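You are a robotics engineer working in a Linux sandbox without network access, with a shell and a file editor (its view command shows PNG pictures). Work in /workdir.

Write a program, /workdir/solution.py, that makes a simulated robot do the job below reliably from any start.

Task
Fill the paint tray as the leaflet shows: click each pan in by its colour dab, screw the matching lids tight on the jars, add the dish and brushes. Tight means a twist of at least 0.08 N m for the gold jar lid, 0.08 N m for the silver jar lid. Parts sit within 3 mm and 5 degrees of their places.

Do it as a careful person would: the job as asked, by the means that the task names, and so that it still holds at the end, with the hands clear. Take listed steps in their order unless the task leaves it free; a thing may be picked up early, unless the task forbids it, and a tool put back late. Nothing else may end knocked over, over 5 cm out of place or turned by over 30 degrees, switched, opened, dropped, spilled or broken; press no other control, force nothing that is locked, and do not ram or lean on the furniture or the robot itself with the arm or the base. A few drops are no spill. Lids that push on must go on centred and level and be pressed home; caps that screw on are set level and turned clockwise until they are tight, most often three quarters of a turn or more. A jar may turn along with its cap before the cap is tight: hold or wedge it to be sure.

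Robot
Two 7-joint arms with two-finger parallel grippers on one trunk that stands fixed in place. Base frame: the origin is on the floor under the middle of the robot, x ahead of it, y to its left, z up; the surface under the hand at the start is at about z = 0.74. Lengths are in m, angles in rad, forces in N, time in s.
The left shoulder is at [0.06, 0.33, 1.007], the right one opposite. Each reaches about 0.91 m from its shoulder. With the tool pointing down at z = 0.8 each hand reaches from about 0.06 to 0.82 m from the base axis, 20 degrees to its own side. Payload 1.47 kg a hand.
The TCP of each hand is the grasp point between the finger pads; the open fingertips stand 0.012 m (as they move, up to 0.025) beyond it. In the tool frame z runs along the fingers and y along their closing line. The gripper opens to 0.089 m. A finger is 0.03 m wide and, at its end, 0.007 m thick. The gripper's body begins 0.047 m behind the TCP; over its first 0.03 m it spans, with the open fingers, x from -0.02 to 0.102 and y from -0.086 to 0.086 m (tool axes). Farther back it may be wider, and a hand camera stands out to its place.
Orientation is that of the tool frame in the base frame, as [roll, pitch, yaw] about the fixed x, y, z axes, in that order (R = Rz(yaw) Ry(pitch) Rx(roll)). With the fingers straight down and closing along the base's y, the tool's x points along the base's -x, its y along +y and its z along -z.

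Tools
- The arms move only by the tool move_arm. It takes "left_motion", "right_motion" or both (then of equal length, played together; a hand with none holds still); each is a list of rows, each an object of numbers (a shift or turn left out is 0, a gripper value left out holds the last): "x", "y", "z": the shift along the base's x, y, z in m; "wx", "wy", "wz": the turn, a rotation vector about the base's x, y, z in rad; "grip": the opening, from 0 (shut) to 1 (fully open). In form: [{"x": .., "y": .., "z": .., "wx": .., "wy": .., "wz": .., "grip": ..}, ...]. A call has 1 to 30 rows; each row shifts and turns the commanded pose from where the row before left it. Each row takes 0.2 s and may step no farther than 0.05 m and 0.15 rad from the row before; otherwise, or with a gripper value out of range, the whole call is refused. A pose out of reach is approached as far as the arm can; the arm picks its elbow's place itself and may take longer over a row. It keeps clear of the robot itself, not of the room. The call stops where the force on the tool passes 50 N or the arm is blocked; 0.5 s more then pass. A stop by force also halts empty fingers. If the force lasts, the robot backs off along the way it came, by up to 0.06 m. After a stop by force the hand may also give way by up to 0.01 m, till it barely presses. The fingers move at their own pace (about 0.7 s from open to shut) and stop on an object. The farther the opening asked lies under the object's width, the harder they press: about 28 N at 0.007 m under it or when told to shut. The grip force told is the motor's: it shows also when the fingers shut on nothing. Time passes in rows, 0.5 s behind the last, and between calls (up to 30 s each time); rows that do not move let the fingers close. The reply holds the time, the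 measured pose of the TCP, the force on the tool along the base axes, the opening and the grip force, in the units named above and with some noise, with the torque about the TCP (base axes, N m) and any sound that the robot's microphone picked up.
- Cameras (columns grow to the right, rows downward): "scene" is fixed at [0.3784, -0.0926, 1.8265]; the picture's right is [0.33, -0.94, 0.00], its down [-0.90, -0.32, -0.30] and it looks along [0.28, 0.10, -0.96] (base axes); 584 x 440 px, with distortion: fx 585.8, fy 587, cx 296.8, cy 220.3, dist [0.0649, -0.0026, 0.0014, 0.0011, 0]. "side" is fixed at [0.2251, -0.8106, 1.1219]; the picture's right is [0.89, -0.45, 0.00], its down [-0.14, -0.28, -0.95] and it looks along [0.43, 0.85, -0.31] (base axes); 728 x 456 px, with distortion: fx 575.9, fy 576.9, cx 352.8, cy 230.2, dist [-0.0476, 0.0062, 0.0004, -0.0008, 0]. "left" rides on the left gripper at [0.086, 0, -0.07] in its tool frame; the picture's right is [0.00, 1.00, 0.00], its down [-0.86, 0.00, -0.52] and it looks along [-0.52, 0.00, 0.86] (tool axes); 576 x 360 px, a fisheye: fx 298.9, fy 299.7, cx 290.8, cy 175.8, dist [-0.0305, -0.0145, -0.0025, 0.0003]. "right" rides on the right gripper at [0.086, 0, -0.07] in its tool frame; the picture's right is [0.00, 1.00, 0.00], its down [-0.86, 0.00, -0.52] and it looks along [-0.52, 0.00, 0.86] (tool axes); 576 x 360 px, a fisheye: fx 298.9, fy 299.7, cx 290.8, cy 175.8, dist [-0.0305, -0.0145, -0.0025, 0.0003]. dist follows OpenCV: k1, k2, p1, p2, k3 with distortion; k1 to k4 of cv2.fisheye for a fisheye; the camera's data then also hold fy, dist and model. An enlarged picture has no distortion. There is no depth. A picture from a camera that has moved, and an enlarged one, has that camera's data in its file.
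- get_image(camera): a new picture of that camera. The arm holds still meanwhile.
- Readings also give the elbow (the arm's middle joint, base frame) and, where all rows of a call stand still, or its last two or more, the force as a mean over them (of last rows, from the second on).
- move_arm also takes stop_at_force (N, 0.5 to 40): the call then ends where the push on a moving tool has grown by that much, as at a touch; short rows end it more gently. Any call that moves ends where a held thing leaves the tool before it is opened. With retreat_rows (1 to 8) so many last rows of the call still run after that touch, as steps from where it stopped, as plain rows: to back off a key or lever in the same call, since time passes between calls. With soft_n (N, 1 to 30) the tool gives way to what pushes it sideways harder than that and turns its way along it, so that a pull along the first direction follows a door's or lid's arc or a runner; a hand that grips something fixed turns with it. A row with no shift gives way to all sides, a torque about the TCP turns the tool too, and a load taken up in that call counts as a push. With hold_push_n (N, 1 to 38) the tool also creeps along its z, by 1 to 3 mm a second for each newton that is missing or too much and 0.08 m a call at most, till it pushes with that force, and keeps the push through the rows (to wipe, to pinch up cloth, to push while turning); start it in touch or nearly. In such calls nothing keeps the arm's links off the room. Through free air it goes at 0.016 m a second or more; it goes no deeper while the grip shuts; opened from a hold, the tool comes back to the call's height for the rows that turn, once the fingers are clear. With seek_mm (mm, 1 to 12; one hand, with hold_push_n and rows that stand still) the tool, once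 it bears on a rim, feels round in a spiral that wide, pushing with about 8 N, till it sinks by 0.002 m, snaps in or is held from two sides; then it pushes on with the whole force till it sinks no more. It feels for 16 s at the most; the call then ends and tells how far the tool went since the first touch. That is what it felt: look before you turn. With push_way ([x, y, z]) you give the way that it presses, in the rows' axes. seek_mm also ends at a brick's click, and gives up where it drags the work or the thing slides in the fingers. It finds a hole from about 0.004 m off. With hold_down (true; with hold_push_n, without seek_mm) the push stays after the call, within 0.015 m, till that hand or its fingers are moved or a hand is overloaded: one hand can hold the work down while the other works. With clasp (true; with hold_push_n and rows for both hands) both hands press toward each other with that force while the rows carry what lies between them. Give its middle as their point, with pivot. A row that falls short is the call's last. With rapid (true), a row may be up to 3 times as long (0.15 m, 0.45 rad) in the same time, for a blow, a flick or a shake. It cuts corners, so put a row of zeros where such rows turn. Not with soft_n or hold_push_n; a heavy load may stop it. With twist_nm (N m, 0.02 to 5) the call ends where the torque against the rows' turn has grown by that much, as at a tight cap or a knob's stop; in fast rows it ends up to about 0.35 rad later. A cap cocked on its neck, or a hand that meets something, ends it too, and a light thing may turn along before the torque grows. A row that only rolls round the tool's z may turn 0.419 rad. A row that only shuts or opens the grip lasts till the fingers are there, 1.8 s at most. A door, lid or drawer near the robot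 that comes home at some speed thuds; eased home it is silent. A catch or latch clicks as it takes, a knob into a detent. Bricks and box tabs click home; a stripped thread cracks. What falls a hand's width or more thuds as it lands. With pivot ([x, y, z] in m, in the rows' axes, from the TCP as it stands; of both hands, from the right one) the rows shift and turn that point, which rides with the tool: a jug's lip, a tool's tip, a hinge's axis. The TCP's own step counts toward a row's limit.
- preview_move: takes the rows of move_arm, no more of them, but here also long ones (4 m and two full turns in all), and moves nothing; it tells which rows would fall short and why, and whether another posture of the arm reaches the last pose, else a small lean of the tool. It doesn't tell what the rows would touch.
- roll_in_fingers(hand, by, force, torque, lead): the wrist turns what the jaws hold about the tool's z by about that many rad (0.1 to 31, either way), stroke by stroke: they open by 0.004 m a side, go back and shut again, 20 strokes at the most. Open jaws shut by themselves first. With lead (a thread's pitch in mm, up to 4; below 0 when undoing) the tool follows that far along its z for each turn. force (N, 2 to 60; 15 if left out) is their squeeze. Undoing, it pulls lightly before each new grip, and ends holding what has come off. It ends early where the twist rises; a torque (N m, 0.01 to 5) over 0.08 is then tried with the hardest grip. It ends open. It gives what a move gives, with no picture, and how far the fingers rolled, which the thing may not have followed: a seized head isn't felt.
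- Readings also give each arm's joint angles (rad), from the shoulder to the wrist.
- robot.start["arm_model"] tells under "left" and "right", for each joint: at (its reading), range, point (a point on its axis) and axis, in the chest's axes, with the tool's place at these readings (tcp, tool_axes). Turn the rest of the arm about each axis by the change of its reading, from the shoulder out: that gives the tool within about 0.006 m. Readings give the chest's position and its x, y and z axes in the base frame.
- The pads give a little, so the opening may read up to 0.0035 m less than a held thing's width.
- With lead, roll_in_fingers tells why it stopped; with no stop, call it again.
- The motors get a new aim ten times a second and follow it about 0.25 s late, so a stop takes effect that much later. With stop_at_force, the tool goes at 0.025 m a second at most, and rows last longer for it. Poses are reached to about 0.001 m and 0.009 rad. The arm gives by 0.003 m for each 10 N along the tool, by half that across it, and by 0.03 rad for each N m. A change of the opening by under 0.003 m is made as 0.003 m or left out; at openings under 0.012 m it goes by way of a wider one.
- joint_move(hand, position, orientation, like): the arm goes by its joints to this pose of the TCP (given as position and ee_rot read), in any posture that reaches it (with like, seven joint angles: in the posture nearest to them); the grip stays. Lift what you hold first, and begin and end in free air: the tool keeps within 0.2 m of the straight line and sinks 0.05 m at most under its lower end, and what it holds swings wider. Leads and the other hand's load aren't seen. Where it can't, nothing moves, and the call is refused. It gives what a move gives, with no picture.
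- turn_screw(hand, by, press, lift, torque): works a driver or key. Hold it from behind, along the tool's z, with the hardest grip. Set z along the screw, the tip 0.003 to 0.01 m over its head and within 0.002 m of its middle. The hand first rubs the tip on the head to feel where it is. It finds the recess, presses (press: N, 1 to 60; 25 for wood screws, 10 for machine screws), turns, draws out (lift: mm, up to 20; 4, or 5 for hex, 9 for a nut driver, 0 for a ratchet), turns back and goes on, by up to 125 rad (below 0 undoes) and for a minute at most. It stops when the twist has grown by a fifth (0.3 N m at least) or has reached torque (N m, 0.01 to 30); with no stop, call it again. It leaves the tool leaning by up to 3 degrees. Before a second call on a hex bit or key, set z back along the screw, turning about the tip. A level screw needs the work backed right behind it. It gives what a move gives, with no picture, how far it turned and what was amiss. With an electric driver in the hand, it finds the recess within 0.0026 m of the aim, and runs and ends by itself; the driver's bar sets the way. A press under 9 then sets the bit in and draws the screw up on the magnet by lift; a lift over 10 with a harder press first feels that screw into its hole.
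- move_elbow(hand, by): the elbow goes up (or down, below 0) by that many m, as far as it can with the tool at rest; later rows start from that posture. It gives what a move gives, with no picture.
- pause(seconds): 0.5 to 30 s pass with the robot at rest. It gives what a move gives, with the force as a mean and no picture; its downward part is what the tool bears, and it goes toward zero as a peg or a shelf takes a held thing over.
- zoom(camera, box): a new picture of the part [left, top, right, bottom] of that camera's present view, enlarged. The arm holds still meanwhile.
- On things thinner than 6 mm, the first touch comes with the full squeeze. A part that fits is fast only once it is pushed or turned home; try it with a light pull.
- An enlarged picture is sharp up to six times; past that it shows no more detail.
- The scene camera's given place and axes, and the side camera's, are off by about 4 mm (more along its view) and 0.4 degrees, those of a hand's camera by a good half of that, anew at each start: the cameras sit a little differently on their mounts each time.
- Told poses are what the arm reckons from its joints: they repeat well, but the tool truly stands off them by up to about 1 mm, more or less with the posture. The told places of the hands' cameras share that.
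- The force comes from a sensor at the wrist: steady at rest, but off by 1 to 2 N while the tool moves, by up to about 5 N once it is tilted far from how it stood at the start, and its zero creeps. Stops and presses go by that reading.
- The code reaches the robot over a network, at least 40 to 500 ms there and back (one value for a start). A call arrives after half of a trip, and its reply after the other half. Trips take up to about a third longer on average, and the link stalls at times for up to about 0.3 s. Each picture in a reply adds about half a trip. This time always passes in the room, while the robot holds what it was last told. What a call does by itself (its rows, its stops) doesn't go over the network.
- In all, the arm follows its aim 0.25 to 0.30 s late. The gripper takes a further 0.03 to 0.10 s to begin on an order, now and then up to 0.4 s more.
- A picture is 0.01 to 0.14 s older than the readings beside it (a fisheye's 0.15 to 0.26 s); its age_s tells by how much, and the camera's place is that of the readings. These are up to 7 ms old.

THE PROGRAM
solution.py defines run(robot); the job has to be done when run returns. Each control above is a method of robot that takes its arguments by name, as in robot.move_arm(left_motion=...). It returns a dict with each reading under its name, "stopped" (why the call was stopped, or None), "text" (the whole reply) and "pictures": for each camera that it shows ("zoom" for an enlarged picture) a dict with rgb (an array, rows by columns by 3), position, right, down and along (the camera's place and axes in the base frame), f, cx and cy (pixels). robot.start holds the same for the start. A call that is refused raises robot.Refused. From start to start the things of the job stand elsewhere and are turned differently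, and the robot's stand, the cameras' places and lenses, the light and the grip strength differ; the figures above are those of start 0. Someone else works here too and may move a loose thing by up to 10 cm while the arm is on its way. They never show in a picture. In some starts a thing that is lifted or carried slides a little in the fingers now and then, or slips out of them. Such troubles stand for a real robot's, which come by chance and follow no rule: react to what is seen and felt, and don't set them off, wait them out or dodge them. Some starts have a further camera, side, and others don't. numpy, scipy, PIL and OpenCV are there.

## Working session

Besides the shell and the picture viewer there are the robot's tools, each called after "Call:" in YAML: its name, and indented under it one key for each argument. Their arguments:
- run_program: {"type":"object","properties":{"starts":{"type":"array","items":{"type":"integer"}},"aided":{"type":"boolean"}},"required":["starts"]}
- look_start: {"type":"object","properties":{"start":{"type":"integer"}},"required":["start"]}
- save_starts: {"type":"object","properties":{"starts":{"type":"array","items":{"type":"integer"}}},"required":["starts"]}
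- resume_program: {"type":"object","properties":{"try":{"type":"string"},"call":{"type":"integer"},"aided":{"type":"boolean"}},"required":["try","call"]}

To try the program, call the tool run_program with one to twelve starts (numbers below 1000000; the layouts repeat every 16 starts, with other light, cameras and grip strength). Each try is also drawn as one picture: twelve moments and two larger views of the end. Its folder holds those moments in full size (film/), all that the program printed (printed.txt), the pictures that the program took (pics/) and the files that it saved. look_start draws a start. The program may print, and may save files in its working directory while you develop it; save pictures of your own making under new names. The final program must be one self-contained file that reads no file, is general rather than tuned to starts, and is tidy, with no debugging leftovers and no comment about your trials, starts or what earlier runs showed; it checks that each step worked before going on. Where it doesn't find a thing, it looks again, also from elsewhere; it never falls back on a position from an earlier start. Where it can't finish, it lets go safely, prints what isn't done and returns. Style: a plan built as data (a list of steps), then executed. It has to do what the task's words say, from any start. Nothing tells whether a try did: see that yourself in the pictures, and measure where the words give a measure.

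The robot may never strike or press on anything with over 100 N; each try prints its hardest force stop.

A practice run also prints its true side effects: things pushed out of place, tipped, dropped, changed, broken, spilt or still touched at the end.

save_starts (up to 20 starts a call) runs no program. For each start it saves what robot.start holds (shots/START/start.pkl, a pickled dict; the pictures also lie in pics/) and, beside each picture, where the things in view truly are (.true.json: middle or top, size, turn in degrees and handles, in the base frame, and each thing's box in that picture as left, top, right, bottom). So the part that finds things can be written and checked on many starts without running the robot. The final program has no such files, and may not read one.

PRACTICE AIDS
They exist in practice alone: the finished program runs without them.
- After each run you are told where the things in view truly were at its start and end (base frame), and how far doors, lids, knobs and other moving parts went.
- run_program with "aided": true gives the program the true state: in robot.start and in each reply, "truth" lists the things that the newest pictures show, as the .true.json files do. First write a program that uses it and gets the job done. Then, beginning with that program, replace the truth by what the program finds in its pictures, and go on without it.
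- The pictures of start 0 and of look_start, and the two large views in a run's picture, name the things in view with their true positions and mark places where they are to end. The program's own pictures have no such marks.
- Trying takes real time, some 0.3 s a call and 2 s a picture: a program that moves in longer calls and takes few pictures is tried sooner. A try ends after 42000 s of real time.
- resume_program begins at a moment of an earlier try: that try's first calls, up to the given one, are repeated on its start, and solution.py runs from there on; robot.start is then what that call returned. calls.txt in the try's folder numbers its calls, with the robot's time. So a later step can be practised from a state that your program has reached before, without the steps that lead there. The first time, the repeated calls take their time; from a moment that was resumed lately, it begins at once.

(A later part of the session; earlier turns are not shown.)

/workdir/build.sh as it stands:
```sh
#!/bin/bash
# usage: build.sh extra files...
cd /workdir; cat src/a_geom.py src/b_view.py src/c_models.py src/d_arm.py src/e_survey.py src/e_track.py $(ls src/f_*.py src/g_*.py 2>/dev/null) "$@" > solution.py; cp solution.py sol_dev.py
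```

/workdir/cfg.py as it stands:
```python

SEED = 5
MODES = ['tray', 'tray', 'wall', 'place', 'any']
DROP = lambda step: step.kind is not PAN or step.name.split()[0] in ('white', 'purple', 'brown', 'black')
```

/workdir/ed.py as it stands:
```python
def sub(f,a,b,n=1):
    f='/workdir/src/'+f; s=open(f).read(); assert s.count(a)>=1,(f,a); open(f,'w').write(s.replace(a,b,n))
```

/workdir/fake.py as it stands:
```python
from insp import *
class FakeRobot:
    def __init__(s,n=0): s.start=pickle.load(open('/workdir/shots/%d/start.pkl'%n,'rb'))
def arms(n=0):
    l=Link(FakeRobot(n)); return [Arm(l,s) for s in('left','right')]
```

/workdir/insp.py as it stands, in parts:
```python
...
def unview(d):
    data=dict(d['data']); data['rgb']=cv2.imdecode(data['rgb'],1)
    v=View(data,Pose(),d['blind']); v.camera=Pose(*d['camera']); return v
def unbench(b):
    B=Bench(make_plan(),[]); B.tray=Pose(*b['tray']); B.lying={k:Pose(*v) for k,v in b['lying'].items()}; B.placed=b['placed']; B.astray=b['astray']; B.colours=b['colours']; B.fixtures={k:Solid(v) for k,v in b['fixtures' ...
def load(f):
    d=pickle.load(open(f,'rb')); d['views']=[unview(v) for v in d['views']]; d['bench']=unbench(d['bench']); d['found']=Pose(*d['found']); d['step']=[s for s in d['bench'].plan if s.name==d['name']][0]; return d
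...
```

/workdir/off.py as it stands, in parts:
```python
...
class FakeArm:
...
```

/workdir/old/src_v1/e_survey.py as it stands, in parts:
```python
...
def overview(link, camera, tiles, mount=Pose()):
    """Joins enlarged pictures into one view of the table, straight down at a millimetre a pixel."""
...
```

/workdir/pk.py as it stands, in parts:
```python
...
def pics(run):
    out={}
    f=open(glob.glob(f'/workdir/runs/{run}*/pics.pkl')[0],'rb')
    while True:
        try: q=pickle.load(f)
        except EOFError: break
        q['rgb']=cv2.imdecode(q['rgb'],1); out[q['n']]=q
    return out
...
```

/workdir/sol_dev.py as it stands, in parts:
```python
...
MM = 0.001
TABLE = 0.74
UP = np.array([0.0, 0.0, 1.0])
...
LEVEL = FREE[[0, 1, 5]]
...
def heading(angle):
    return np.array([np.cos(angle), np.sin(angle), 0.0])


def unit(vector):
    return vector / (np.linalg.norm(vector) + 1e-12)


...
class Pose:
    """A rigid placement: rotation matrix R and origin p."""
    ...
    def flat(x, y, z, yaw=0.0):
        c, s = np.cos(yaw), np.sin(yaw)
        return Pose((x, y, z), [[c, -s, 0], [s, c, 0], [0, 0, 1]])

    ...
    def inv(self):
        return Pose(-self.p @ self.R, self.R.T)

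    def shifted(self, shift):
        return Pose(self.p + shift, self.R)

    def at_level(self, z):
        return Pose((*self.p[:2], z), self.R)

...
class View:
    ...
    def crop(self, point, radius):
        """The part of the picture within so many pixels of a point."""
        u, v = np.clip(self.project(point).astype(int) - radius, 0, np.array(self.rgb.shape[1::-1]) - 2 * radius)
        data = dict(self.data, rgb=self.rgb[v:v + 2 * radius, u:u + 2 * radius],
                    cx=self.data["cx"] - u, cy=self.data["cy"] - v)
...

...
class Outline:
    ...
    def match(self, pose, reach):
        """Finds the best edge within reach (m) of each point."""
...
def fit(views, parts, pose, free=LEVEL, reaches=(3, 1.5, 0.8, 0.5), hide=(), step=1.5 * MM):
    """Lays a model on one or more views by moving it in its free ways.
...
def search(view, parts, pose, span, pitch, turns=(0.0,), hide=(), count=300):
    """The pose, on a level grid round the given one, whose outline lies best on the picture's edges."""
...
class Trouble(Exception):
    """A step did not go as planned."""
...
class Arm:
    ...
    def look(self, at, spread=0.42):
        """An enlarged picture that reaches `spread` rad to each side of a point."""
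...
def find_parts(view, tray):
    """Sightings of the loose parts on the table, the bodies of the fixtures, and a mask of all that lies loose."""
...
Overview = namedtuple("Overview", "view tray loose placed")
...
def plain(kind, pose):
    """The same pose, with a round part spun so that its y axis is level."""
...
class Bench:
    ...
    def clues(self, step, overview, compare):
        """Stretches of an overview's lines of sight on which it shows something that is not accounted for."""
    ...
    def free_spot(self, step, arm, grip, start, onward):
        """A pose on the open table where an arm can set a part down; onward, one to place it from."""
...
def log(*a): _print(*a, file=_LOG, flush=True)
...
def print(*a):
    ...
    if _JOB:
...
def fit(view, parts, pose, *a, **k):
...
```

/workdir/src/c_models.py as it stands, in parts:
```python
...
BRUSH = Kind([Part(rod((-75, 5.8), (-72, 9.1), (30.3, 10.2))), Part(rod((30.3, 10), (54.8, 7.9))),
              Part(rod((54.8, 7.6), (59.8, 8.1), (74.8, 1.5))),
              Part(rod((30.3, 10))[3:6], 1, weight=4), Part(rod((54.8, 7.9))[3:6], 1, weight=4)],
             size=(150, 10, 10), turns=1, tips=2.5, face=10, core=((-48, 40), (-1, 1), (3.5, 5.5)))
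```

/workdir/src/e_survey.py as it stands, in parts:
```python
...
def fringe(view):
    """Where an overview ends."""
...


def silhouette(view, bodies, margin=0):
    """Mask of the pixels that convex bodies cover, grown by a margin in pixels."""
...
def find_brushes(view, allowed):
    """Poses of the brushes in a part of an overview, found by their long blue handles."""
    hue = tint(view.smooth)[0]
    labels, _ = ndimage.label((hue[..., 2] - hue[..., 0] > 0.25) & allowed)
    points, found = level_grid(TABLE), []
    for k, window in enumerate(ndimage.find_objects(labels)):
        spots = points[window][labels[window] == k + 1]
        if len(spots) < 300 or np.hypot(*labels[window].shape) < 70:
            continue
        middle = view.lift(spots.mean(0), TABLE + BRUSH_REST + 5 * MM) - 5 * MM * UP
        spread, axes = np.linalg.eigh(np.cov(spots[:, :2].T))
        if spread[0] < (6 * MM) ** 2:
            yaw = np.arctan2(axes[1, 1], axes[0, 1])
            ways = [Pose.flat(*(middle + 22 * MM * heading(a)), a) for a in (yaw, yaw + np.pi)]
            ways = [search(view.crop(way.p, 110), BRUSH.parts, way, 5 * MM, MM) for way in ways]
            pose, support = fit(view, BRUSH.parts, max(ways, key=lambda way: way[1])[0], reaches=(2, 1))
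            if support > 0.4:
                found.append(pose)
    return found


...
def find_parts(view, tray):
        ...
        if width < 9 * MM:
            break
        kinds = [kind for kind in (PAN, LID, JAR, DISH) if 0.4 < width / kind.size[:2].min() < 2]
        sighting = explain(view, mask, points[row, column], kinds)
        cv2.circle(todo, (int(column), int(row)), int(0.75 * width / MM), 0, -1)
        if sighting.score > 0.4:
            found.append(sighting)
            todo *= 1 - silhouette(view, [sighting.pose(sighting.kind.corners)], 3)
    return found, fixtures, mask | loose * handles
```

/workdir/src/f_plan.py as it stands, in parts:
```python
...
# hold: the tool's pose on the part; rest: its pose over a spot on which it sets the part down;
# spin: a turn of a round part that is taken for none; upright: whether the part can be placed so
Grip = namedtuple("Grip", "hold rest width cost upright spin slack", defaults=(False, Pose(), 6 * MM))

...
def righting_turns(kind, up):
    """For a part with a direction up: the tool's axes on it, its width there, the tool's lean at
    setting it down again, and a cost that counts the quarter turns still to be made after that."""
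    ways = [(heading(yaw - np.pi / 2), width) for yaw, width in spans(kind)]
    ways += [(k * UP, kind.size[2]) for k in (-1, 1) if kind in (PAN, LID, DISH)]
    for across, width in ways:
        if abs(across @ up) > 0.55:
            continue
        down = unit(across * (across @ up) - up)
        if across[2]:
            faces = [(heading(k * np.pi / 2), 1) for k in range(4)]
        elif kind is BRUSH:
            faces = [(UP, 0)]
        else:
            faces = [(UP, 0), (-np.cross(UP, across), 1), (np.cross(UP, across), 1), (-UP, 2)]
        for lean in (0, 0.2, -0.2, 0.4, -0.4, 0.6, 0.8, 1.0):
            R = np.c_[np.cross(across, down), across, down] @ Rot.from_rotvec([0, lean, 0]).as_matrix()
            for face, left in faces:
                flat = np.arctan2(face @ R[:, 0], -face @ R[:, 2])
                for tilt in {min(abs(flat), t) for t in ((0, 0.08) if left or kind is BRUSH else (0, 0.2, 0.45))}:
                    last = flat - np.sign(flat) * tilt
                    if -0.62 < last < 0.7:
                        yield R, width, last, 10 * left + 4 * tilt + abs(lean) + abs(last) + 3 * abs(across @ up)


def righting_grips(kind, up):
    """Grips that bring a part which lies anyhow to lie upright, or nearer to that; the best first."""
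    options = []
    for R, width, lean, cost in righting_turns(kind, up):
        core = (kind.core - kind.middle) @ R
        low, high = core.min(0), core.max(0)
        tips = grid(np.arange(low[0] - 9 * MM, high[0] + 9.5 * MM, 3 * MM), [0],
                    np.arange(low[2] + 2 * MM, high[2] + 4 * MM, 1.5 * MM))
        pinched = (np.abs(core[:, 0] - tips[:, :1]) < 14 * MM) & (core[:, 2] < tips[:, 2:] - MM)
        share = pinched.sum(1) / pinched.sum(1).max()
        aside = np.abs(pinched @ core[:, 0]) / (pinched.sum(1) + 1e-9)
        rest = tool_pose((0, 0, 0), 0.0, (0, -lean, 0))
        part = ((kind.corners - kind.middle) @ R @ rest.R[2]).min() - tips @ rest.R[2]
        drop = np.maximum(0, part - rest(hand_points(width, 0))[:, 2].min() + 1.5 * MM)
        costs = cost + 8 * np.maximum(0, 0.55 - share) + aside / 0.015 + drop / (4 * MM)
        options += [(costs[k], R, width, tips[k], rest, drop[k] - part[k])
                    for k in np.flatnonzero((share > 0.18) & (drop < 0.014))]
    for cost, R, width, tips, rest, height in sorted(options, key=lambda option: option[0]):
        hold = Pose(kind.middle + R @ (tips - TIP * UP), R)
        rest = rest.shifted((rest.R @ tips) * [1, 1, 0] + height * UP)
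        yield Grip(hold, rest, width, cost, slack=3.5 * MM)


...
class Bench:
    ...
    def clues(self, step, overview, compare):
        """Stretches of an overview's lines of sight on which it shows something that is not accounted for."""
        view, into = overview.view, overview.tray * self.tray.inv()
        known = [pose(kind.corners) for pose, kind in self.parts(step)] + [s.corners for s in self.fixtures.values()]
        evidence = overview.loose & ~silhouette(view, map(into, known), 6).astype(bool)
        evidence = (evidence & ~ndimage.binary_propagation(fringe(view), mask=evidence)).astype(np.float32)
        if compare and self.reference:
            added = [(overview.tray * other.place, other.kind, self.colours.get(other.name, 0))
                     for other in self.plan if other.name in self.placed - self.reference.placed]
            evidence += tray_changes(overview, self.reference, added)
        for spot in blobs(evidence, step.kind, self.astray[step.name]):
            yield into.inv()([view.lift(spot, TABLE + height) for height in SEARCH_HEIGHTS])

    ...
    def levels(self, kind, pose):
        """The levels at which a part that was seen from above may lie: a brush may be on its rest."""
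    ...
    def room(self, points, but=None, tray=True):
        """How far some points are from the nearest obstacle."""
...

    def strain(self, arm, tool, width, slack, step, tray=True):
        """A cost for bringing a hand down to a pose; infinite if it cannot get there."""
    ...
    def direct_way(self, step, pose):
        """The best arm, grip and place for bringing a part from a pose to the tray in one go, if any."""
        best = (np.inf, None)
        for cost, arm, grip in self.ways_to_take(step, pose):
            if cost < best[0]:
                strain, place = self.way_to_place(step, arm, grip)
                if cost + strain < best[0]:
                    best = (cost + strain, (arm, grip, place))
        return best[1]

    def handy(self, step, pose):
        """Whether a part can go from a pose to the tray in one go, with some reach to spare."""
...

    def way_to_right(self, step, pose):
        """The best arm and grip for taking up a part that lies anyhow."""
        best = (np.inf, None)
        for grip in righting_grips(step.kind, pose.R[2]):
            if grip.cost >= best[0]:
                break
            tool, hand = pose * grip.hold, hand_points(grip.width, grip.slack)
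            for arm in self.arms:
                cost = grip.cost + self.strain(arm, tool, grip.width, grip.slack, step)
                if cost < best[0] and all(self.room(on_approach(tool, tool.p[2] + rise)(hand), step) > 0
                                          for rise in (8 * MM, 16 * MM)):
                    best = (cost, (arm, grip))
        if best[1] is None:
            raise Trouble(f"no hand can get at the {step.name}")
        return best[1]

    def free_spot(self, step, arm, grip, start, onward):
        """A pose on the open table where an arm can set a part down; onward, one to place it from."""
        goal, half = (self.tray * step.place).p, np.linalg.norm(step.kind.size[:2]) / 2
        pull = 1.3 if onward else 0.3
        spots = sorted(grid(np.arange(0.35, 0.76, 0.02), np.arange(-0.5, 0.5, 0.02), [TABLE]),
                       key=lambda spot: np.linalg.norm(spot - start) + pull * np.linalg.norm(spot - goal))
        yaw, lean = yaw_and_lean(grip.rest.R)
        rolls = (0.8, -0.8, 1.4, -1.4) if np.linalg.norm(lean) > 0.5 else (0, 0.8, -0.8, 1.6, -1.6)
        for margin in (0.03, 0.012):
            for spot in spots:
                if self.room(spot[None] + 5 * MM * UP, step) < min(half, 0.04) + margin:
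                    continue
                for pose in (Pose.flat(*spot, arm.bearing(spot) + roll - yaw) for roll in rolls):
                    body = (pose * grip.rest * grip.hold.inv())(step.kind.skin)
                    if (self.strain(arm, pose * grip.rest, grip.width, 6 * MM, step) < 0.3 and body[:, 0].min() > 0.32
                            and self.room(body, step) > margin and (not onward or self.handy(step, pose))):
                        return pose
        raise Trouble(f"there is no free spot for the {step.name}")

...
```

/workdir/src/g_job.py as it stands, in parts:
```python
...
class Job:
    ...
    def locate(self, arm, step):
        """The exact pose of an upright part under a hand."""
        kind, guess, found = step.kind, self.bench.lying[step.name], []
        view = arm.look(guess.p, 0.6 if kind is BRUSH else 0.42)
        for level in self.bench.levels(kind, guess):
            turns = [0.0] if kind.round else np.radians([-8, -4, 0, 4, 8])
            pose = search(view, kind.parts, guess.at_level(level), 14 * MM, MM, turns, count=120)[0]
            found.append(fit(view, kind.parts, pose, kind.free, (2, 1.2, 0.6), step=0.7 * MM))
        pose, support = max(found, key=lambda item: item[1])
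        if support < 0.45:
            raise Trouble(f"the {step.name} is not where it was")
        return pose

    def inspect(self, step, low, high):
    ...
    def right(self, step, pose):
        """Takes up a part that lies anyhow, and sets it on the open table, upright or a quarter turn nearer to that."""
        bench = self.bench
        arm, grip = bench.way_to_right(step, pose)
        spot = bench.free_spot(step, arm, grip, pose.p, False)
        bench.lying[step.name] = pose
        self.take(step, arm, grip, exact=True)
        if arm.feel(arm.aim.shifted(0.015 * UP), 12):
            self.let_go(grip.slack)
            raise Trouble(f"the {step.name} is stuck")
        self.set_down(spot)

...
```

View /workdir/v/a.png

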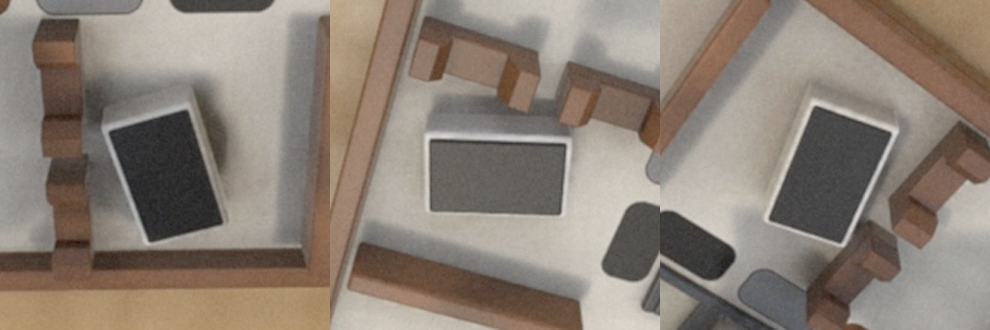

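```bash
cd /workdir && python - <<'E'
from ed import sub
sub('f_plan.py','''# spin: a turn of a round part that is taken for none; upright: whether the part can be placed so
Grip = namedtuple("Grip", "hold rest width cost upright spin slack", defaults=(False, Pose(), 6 * MM))''',
'''# upright: whether the part can be placed so; spin: a turn of a round part that is taken for none;
# slack: the gap between each finger and the part before they shut; left: the quarter turns that remain after it
Grip = namedtuple("Grip", "hold rest width cost upright spin slack left", defaults=(False, Pose(), 6 * MM, 0))''')
sub('f_plan.py','''    setting it down again, and a cost that counts the quarter turns still to be made after that."""''',
'''    setting it down again, the quarter turns still to be made after that, and a cost."""''')
sub('f_plan.py','''yield R, width, last, 10 * left''','''yield R, width, last, left, 10 * left''')
sub('f_plan.py','''def righting_grips(kind, up):
    """Grips that bring a part which lies anyhow to lie upright, or nearer to that; the best first."""
    options = []
    for R, width, lean, cost in righting_turns(kind, up):
''','''def righting_grips(kind, up, slack):
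    """Grips that bring a part which lies anyhow to lie upright, or nearer to that; the best first."""
    options = []
    for R, width, lean, left, cost in righting_turns(kind, up):
''')
sub('f_plan.py','''(costs[k], R, width, tips[k], rest, drop[k] - part[k])''','''(costs[k], R, width, left, tips[k], rest, drop[k] - part[k])''')
sub('f_plan.py','''for cost, R, width, tips, rest, height in sorted''','''for cost, R, width, left, tips, rest, height in sorted''')
sub('f_plan.py','''yield Grip(hold, rest, width, cost, slack=3.5 * MM)''','''yield Grip(hold, rest, width, cost, slack=slack, left=left)''')
sub('f_plan.py','''    def way_to_right(self, step, pose):
        """The best arm and grip for taking up a part that lies anyhow."""
        best = (np.inf, None)
        for grip in righting_grips(step.kind, pose.R[2]):
            if grip.cost >= best[0]:
                break
''','''    def way_to_right(self, step, pose, slack=3.5 * MM, below=np.inf):
        """The best arm and grip, if any, for taking up a part that lies anyhow, at a cost below a limit."""
        best = (below, None)
        for grip in righting_grips(step.kind, pose.R[2], slack):
            if grip.cost >= best[0]:
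                break
''')
sub('f_plan.py','''        if best[1] is None:
            raise Trouble(f"no hand can get at the {step.name}")
        return best[1]
''','''        return best[1]
''')
sub('f_plan.py','''        """A pose on the open table where an arm can set a part down; onward, one to place it from."""''',
'''        """A pose on the open table where an arm can set a part down; onward, one to place it from.
        A part that is not upright yet has to lie so that its next turn can be made."""''')
sub('f_plan.py','''                    body = (pose * grip.rest * grip.hold.inv())(step.kind.skin)
                    if (self.strain(arm, pose * grip.rest, grip.width, 6 * MM, step) < 0.3 and body[:, 0].min() > 0.32
                            and self.room(body, step) > margin and (not onward or self.handy(step, pose))):
''','''                    part = pose * grip.rest * grip.hold.inv()
                    body = part(step.kind.skin)
                    if (self.strain(arm, pose * grip.rest, grip.width, 6 * MM, step) < 0.3 and body[:, 0].min() > 0.32
                            and self.room(body, step) > margin and (not onward or self.handy(step, part))
                            and (not grip.left or self.way_to_right(step, part, below=10 * grip.left - 1))):
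''')
sub('g_job.py','''        arm, grip = bench.way_to_right(step, pose)
''','''        way = bench.way_to_right(step, pose) or bench.way_to_right(step, pose, 2 * MM)
        if not way:
            raise Trouble(f"no hand can get at the {step.name}")
        arm, grip = way
''')
# loose things at the rim of an overview
sub('e_survey.py','''    return found, fixtures, mask | loose * handles''','''    sighted = silhouette(view, [sighting.pose(sighting.kind.corners) for sighting in found], 3) > 0
    other = (mask > 0) & ~sighted
    other &= ~ndimage.binary_propagation(fringe(view), mask=other)
    return found, fixtures, ((mask | loose) * sighted + other).astype(np.uint8)''')
sub('f_plan.py','''        evidence = overview.loose & ~silhouette(view, map(into, known), 6).astype(bool)
        evidence = (evidence & ~ndimage.binary_propagation(fringe(view), mask=evidence)).astype(np.float32)
''','''        evidence = (overview.loose > silhouette(view, map(into, known), 6)).astype(np.float32)
''')
sub('c_models.py','''             size=(150, 10, 10), turns=1, tips=2.5, face=10, core=((-48, 40), (-1, 1), (3.5, 5.5)))
''','''             size=(150, 10, 10), turns=1, tips=2.5, face=10, core=((-48, 40), (-1, 1), (3.5, 5.5)))
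END_FOR_END = Pose.flat(-44 * MM, 0, 0, np.pi)  # turns a brush about the middle of its handle
''')
sub('g_job.py','''        """The exact pose of an upright part under a hand."""
        kind, guess, found = step.kind, self.bench.lying[step.name], []
        view = arm.look(guess.p, 0.6 if kind is BRUSH else 0.42)
        for level in self.bench.levels(kind, guess):
            turns = [0.0] if kind.round else np.radians([-8, -4, 0, 4, 8])
            pose = search(view, kind.parts, guess.at_level(level), 14 * MM, MM, turns, count=120)[0]
            found.append(fit(view, kind.parts, pose, kind.free, (2, 1.2, 0.6), step=0.7 * MM))
        pose, support = max(found, key=lambda item: item[1])
        if support < 0.45:
            raise Trouble(f"the {step.name} is not where it was")
        return pose
''','''        """The exact pose of an upright part under a hand. One that keeps giving trouble counts as astray."""
        bench, kind, guess = self.bench, step.kind, self.bench.lying[step.name]
        view = arm.look(guess.p, 0.6 if kind is BRUSH else 0.42)
        turns = [0.0] if kind.round else np.radians([-8, -4, 0, 4, 8])

        def laid(start):
            pose = search(view, kind.parts, start, 14 * MM, MM, turns, count=120)[0]
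            return fit(view, kind.parts, pose, kind.free, (2, 1.2, 0.6), step=0.7 * MM)

        pose, support = max((laid(guess.at_level(z)) for z in bench.levels(kind, guess)), key=lambda item: item[1])
        if support < 0.45 or (kind is BRUSH and laid(pose * END_FOR_END)[1] > support):
            if self.troubles[step.name] % 2:
                bench.astray[step.name] = bench.lying.pop(step.name)(kind.middle)
            raise Trouble(f"the {step.name} does not lie as it seemed to")
        return pose
''')
sub('e_survey.py','''            ways = [Pose.flat(*(middle + 22 * MM * heading(a)), a) for a in (yaw, yaw + np.pi)]
            ways = [search(view.crop(way.p, 110), BRUSH.parts, way, 5 * MM, MM) for way in ways]
''','''            guess = Pose.flat(*middle, yaw) * Pose(-END_FOR_END.p / 2)
            ways = [search(view.crop(way.p, 110), BRUSH.parts, way, 5 * MM, MM) for way in (guess, guess * END_FOR_END)]
''')
E
cat > t13.py <<'E'
# brush direction margin in all logged brush 'locate' pictures
from off import *
import re,glob
out=[]
for d in sorted(glob.glob('runs/03[467]_*')):
    P=None; cur=''; last=None
    for l in open(d+'/log.txt'):
        if l.startswith('PERFORM'): cur=l.split()[-1]
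        m=re.match(r'\s+c(\d+) pic',l)
        if m: last=int(m[1])
        if cur=='brush' and 'fit locate' in l:
            P=P or pics(d[5:]); a=[float(v) for v in re.findall(r'-?\d+\.\d+',l)]
            pose=Pose.flat(a[0]*MM,a[1]*MM,a[2]*MM,np.radians(a[3])); view=FakeArm(P[last]).view
            def laid(start):
                p=search(view,BRUSH.parts,start,14*MM,MM,np.radians([-8,-4,0,4,8]),count=120)[0]
                return fit(view,BRUSH.parts,p,LEVEL,(2,1.2,0.6),step=0.7*MM)
            p,s=laid(pose); r=laid(p*END_FOR_END)[1]
            out.append((round(s-r,2),round(s,2),round(r,2),d[5:],last,a[2]))
for o in sorted(out)[:16]: print(o)
print(len(out),np.percentile([o[0] for o in out],[25,50,75]))
E
python t13.py
```

```text
(-0.21, 0.46, 0.67, '037_start53', 1152, 740.0)
(0.04, 0.59, 0.55, '036_start59', 612, 751.0)
(0.06, 0.6, 0.54, '034_start46', 567, 751.0)
(0.07, 0.58, 0.5, '036_start58', 442, 751.0)
(0.08, 0.6, 0.52, '036_start62', 484, 751.0)
(0.08, 0.63, 0.55, '036_start64', 470, 751.0)
(0.1, 0.61, 0.51, '034_start51', 473, 751.0)
(0.1, 0.61, 0.51, '036_start64', 485, 751.0)
(0.1, 0.62, 0.52, '034_start52', 503, 751.0)
(0.1, 0.63, 0.53, '037_start53', 1023, 751.0)
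(0.1, 0.65, 0.54, '034_start52', 488, 751.0)
(0.11, 0.62, 0.51, '034_start47', 617, 751.0)
(0.11, 0.78, 0.67, '037_start56', 962, 740.0)
(0.11, 0.78, 0.67, '037_start61', 1338, 740.0)
(0.12, 0.59, 0.48, '034_start46', 582, 751.0)
(0.12, 0.64, 0.52, '036_start55', 530, 751.0)
66 [0.12   0.175  0.2675]
```

```bash
cd /workdir && python - <<'E'
from ed import sub
sub('g_job.py','if support < 0.45 or (kind is BRUSH and laid(pose * END_FOR_END)[1] > support):','if support < 0.42 or (kind is BRUSH and laid(pose * END_FOR_END)[1] > support + 0.06):')
E
cat > t14.py <<'E'
# simulate sequences of turns on real benches
from fake import *
import time
rng=np.random.default_rng(int(sys.argv[1]))
A=arms(1)
def settle_pose(kind,pose):
    k=np.abs(pose.R[2]).argmax(); axis=pose.R[:,k]*np.sign(pose.R[2,k])
    if kind.round and k<2: axis=unit(UP-pose.R[:,2]*pose.R[2,2])
    rv=np.cross(axis,UP); R=Rot.from_rotvec(unit(rv)*np.arcsin(min(1,np.linalg.norm(rv)))).as_matrix()@pose.R
    p=Pose(pose(kind.middle)-R@kind.middle,R); return plain(kind,p.shifted((TABLE-p(kind.corners)[:,2].min())*UP))
def run_case(B,step,pose):
    out=[]; t=time.time()
    for _ in range(6):
        if pose.lean<0.1 and pose.p[2]<TABLE+0.003: return out+['ok %.0fs'%(time.time()-t)]
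        way=B.way_to_right(step,pose) or B.way_to_right(step,pose,2*MM)
        if not way: return out+['NO WAY']
        arm,g=way; spot=B.free_spot(step,arm,g,pose.p,False); out.append('%s%.1f'%(arm.side[0],g.cost))
        pose=settle_pose(step.kind,spot*g.rest*g.hold.inv())
    return out+['LOOP']
if sys.argv[1]=='0':
    f=[f for f in sorted(glob.glob('runs/037_start49/insp_*.pkl')) if pickle.load(open(f,'rb'))['name']=='black pan'][1]
    d=load(f); B=d['bench']; B.arms=A; print('49',run_case(B,d['step'],d['found']),flush=True)
fs=[f for r in ('53','56','58','61','64') for f in sorted(glob.glob('runs/037_start%s/insp_*.pkl'%r))]
for n in range(20):
    d=load(fs[rng.integers(len(fs))]); B=d['bench']; B.arms=A; step=d['step']
    if step.kind is BRUSH: continue
    while True:
        pose=settle_pose(step.kind,Pose((rng.uniform(.35,.72),rng.uniform(-.45,.45),TABLE),Rot.random(random_state=rng).as_matrix()))
        if pose.lean>0.1 and 0.004<B.room(pose(step.kind.skin),step)<0.08: break
    print(step.name,fmt(pose),run_case(B,step,pose),flush=True)
E
(OMP_NUM_THREADS=1 OPENBLAS_NUM_THREADS=1 timeout 560 python t14.py 0 > v/o0.txt 2>&1 &  OMP_NUM_THREADS=1 OPENBLAS_NUM_THREADS=1 timeout 560 python t14.py 1 > v/o1.txt 2>&1; wait); cat v/o0.txt v/o1.txt
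```

```text
49 ['l10.0', 'r2.7', 'ok 1s']
purple pan <505.49 -424.01 749.50|-29.2 90.0> ['r3.1', 'ok 0s']
black pan <494.37 -328.61 749.50|-23.0 90.0> ['l5.0', 'ok 1s']
silver jar <488.57 -355.48 758.80|-142.9 90.0> ['l2.7', 'ok 0s']
black pan <535.96 -66.97 754.90|-71.4 90.0> ['l2.7', 'ok 0s']
white pan <694.73 -346.80 749.50|-119.6 90.0> ['r10.0', 'r3.8', 'ok 1s']
silver lid <654.73 -18.09 757.90|-10.3 90.0> ['r2.2', 'ok 0s']
silver lid <661.14 -390.00 757.87|-172.9 90.0> ['r10.0', 'r3.5', 'ok 1s']
silver lid <353.60 -121.67 757.89|-110.6 90.0> ['l2.2', 'ok 0s']
black pan <442.07 -322.22 754.90|179.7 90.0> ['r2.7', 'ok 0s']
gold lid <568.26 -162.18 757.90|-93.9 90.0> ['r2.2', 'ok 0s']
silver jar <390.50 -94.44 774.20|-37.6 180.0> ['r11.6', 'r1.7', 'ok 0s']
purple pan <537.72 260.20 749.50|-95.3 90.0> ['l3.1', 'ok 0s']
silver lid <382.52 188.27 757.88|60.4 90.0> ['l2.2', 'ok 0s']
brown pan <712.47 309.32 754.90|141.7 90.0> ['l10.0', 'l2.7', 'ok 0s']
black pan <560.97 -365.48 754.90|151.6 90.0> ['r2.7', 'ok 0s']
silver lid <558.77 -13.99 757.88|29.9 90.0> ['l2.9', 'ok 0s']
white pan <377.56 -228.32 749.50|162.7 90.0> ['l3.1', 'ok 0s']
dish <517.45 -92.93 769.95|84.6 90.0> ['r2.2', 'ok 0s']
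purple pan <703.01 -319.69 754.90|-72.6 90.0> ['r3.2', 'ok 0s']
gold jar <642.82 -177.58 758.80|27.1 90.0> ['r1.8', 'ok 0s']
black pan <628.70 -197.02 754.90|98.9 90.0> ['l3.2', 'ok 0s']
purple pan <452.47 -304.50 754.90|159.1 90.0> ['r2.7', 'ok 0s']
silver lid <489.24 -161.74 752.55|-179.9 180.0> ['l11.7', 'l2.2', 'ok 0s']
black pan <485.80 -351.04 749.50|-39.1 90.0> ['r7.4', 'ok 1s']
silver jar <537.30 256.84 758.80|85.8 90.0> ['r1.7', 'ok 0s']
gold jar <499.64 -184.06 758.80|12.7 90.0> ['l4.9', 'ok 2s']
silver lid <662.89 -98.50 757.90|14.8 90.0> ['l2.2', 'ok 0s']
gold lid <709.50 -193.09 757.90|131.0 90.0> ['l2.2', 'ok 0s']
purple pan <352.24 -175.60 750.50|34.1 180.0> ['r14.1', 'r2.7', 'ok 0s']
silver jar <396.87 -249.66 758.80|-19.8 90.0> ['l6.0', 'ok 3s']
black pan <364.58 -278.60 750.50|167.0 180.0> ['l14.1', 'l2.7', 'ok 0s']
silver lid <538.79 -320.51 757.88|-101.6 90.0> ['l2.2', 'ok 0s']
dish <407.81 -102.95 761.90|-126.7 90.0> ['r2.2', 'ok 0s']
```

```bash
cd /workdir && sed -i 's/for n in range(20):/for n in range(220):/; s/rng.uniform(.35,.72),rng.uniform(-.45,.45)/rng.uniform(.30,.82),rng.uniform(-.6,.55)/' t14.py && (OMP_NUM_THREADS=1 OPENBLAS_NUM_THREADS=1 timeout 540 python t14.py 2 > v/o0.txt 2>&1 &  OMP_NUM_THREADS=1 OPENBLAS_NUM_THREADS=1 timeout 540 python t14.py 3 > v/o1.txt 2>&1; wait); cat v/o0.txt v/o1.txt | wc -l; cat v/o0.txt v/o1.txt | grep -v "'ok" | head -30
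```

```text
352
```

```bash
cd /workdir && cat > t15.py <<'E'
from fake import *
fs=sorted(glob.glob('runs/037_start53/clue_*.pkl'))[-4:]+sorted(glob.glob('runs/037_start64/clue_*.pkl'))[:6]
for f in fs:
    d=pickle.load(open(f,'rb')); B=unbench(d['bench']); step=[s for s in B.plan if s.name==d['name']][0]
    def ov(o,new):
        v=unview(o['view']); T=Pose(*o['tray']); return Overview(v,T,find_parts(v,T)[2] if new else cv2.imdecode(o['loose'],0),o['placed'])
    B.reference=ov(d['ref'],False)
    print(f[5:],step.name,d['compare'],[np.round(l[0]/MM)[:2].tolist() for l in B.clues(step,ov(d['now'],True),d['compare'])])
E
python t15.py; grep ^clues runs/037_start64/log.txt | head -6; sed -i 's/SEED = 5/SEED = 6/' cfg.py; ./build.sh src/devlog.py cfg.py src/devdrop.py
```

```text
037_start53/clue_1047.pkl second brush True [[318.0, -262.0], [483.0, 130.0], [657.0, 70.0]]
037_start53/clue_1078.pkl second brush False [[317.0, -257.0], [827.0, -674.0], [491.0, -599.0]]
037_start53/clue_1095.pkl second brush False [[318.0, -261.0], [341.0, -275.0], [797.0, 274.0]]
037_start53/clue_1117.pkl second brush True [[317.0, -262.0], [484.0, 130.0], [657.0, 69.0]]
037_start64/clue_0053.pkl white pan True [[524.0, 187.0], [776.0, -633.0]]
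037_start64/clue_0079.pkl white pan True [[530.0, 239.0], [825.0, -615.0], [772.0, -631.0]]
037_start64/clue_0236.pkl purple pan True [[625.0, 199.0], [518.0, 130.0], [554.0, 120.0]]
037_start64/clue_0262.pkl purple pan True [[630.0, 219.0], [518.0, 130.0], [805.0, -643.0]]
037_start64/clue_0384.pkl brown pan True [[554.0, 64.0], [518.0, 130.0], [780.0, -641.0]]
037_start64/clue_0464.pkl black pan True [[662.0, 183.0], [518.0, 130.0], [780.0, -634.0]]
clues [[524.0, 187.0]] hint [488. 140. 816.]
clues [[530.0, 239.0], [561.0, -600.0], [528.0, 225.0]] hint [530. 240. 746.]
clues [[625.0, 199.0], [562.0, -600.0], [517.0, 129.0]] hint [603. 127. 816.]
clues [[630.0, 219.0], [561.0, -600.0], [517.0, 129.0]] hint [629. 220. 749.]
clues [[555.0, 64.0], [561.0, -600.0], [517.0, 130.0]] hint [550.  69. 816.]
clues [[662.0, 183.0], [517.0, 130.0], [804.0, -616.0]] hint [627.  98. 816.]
```

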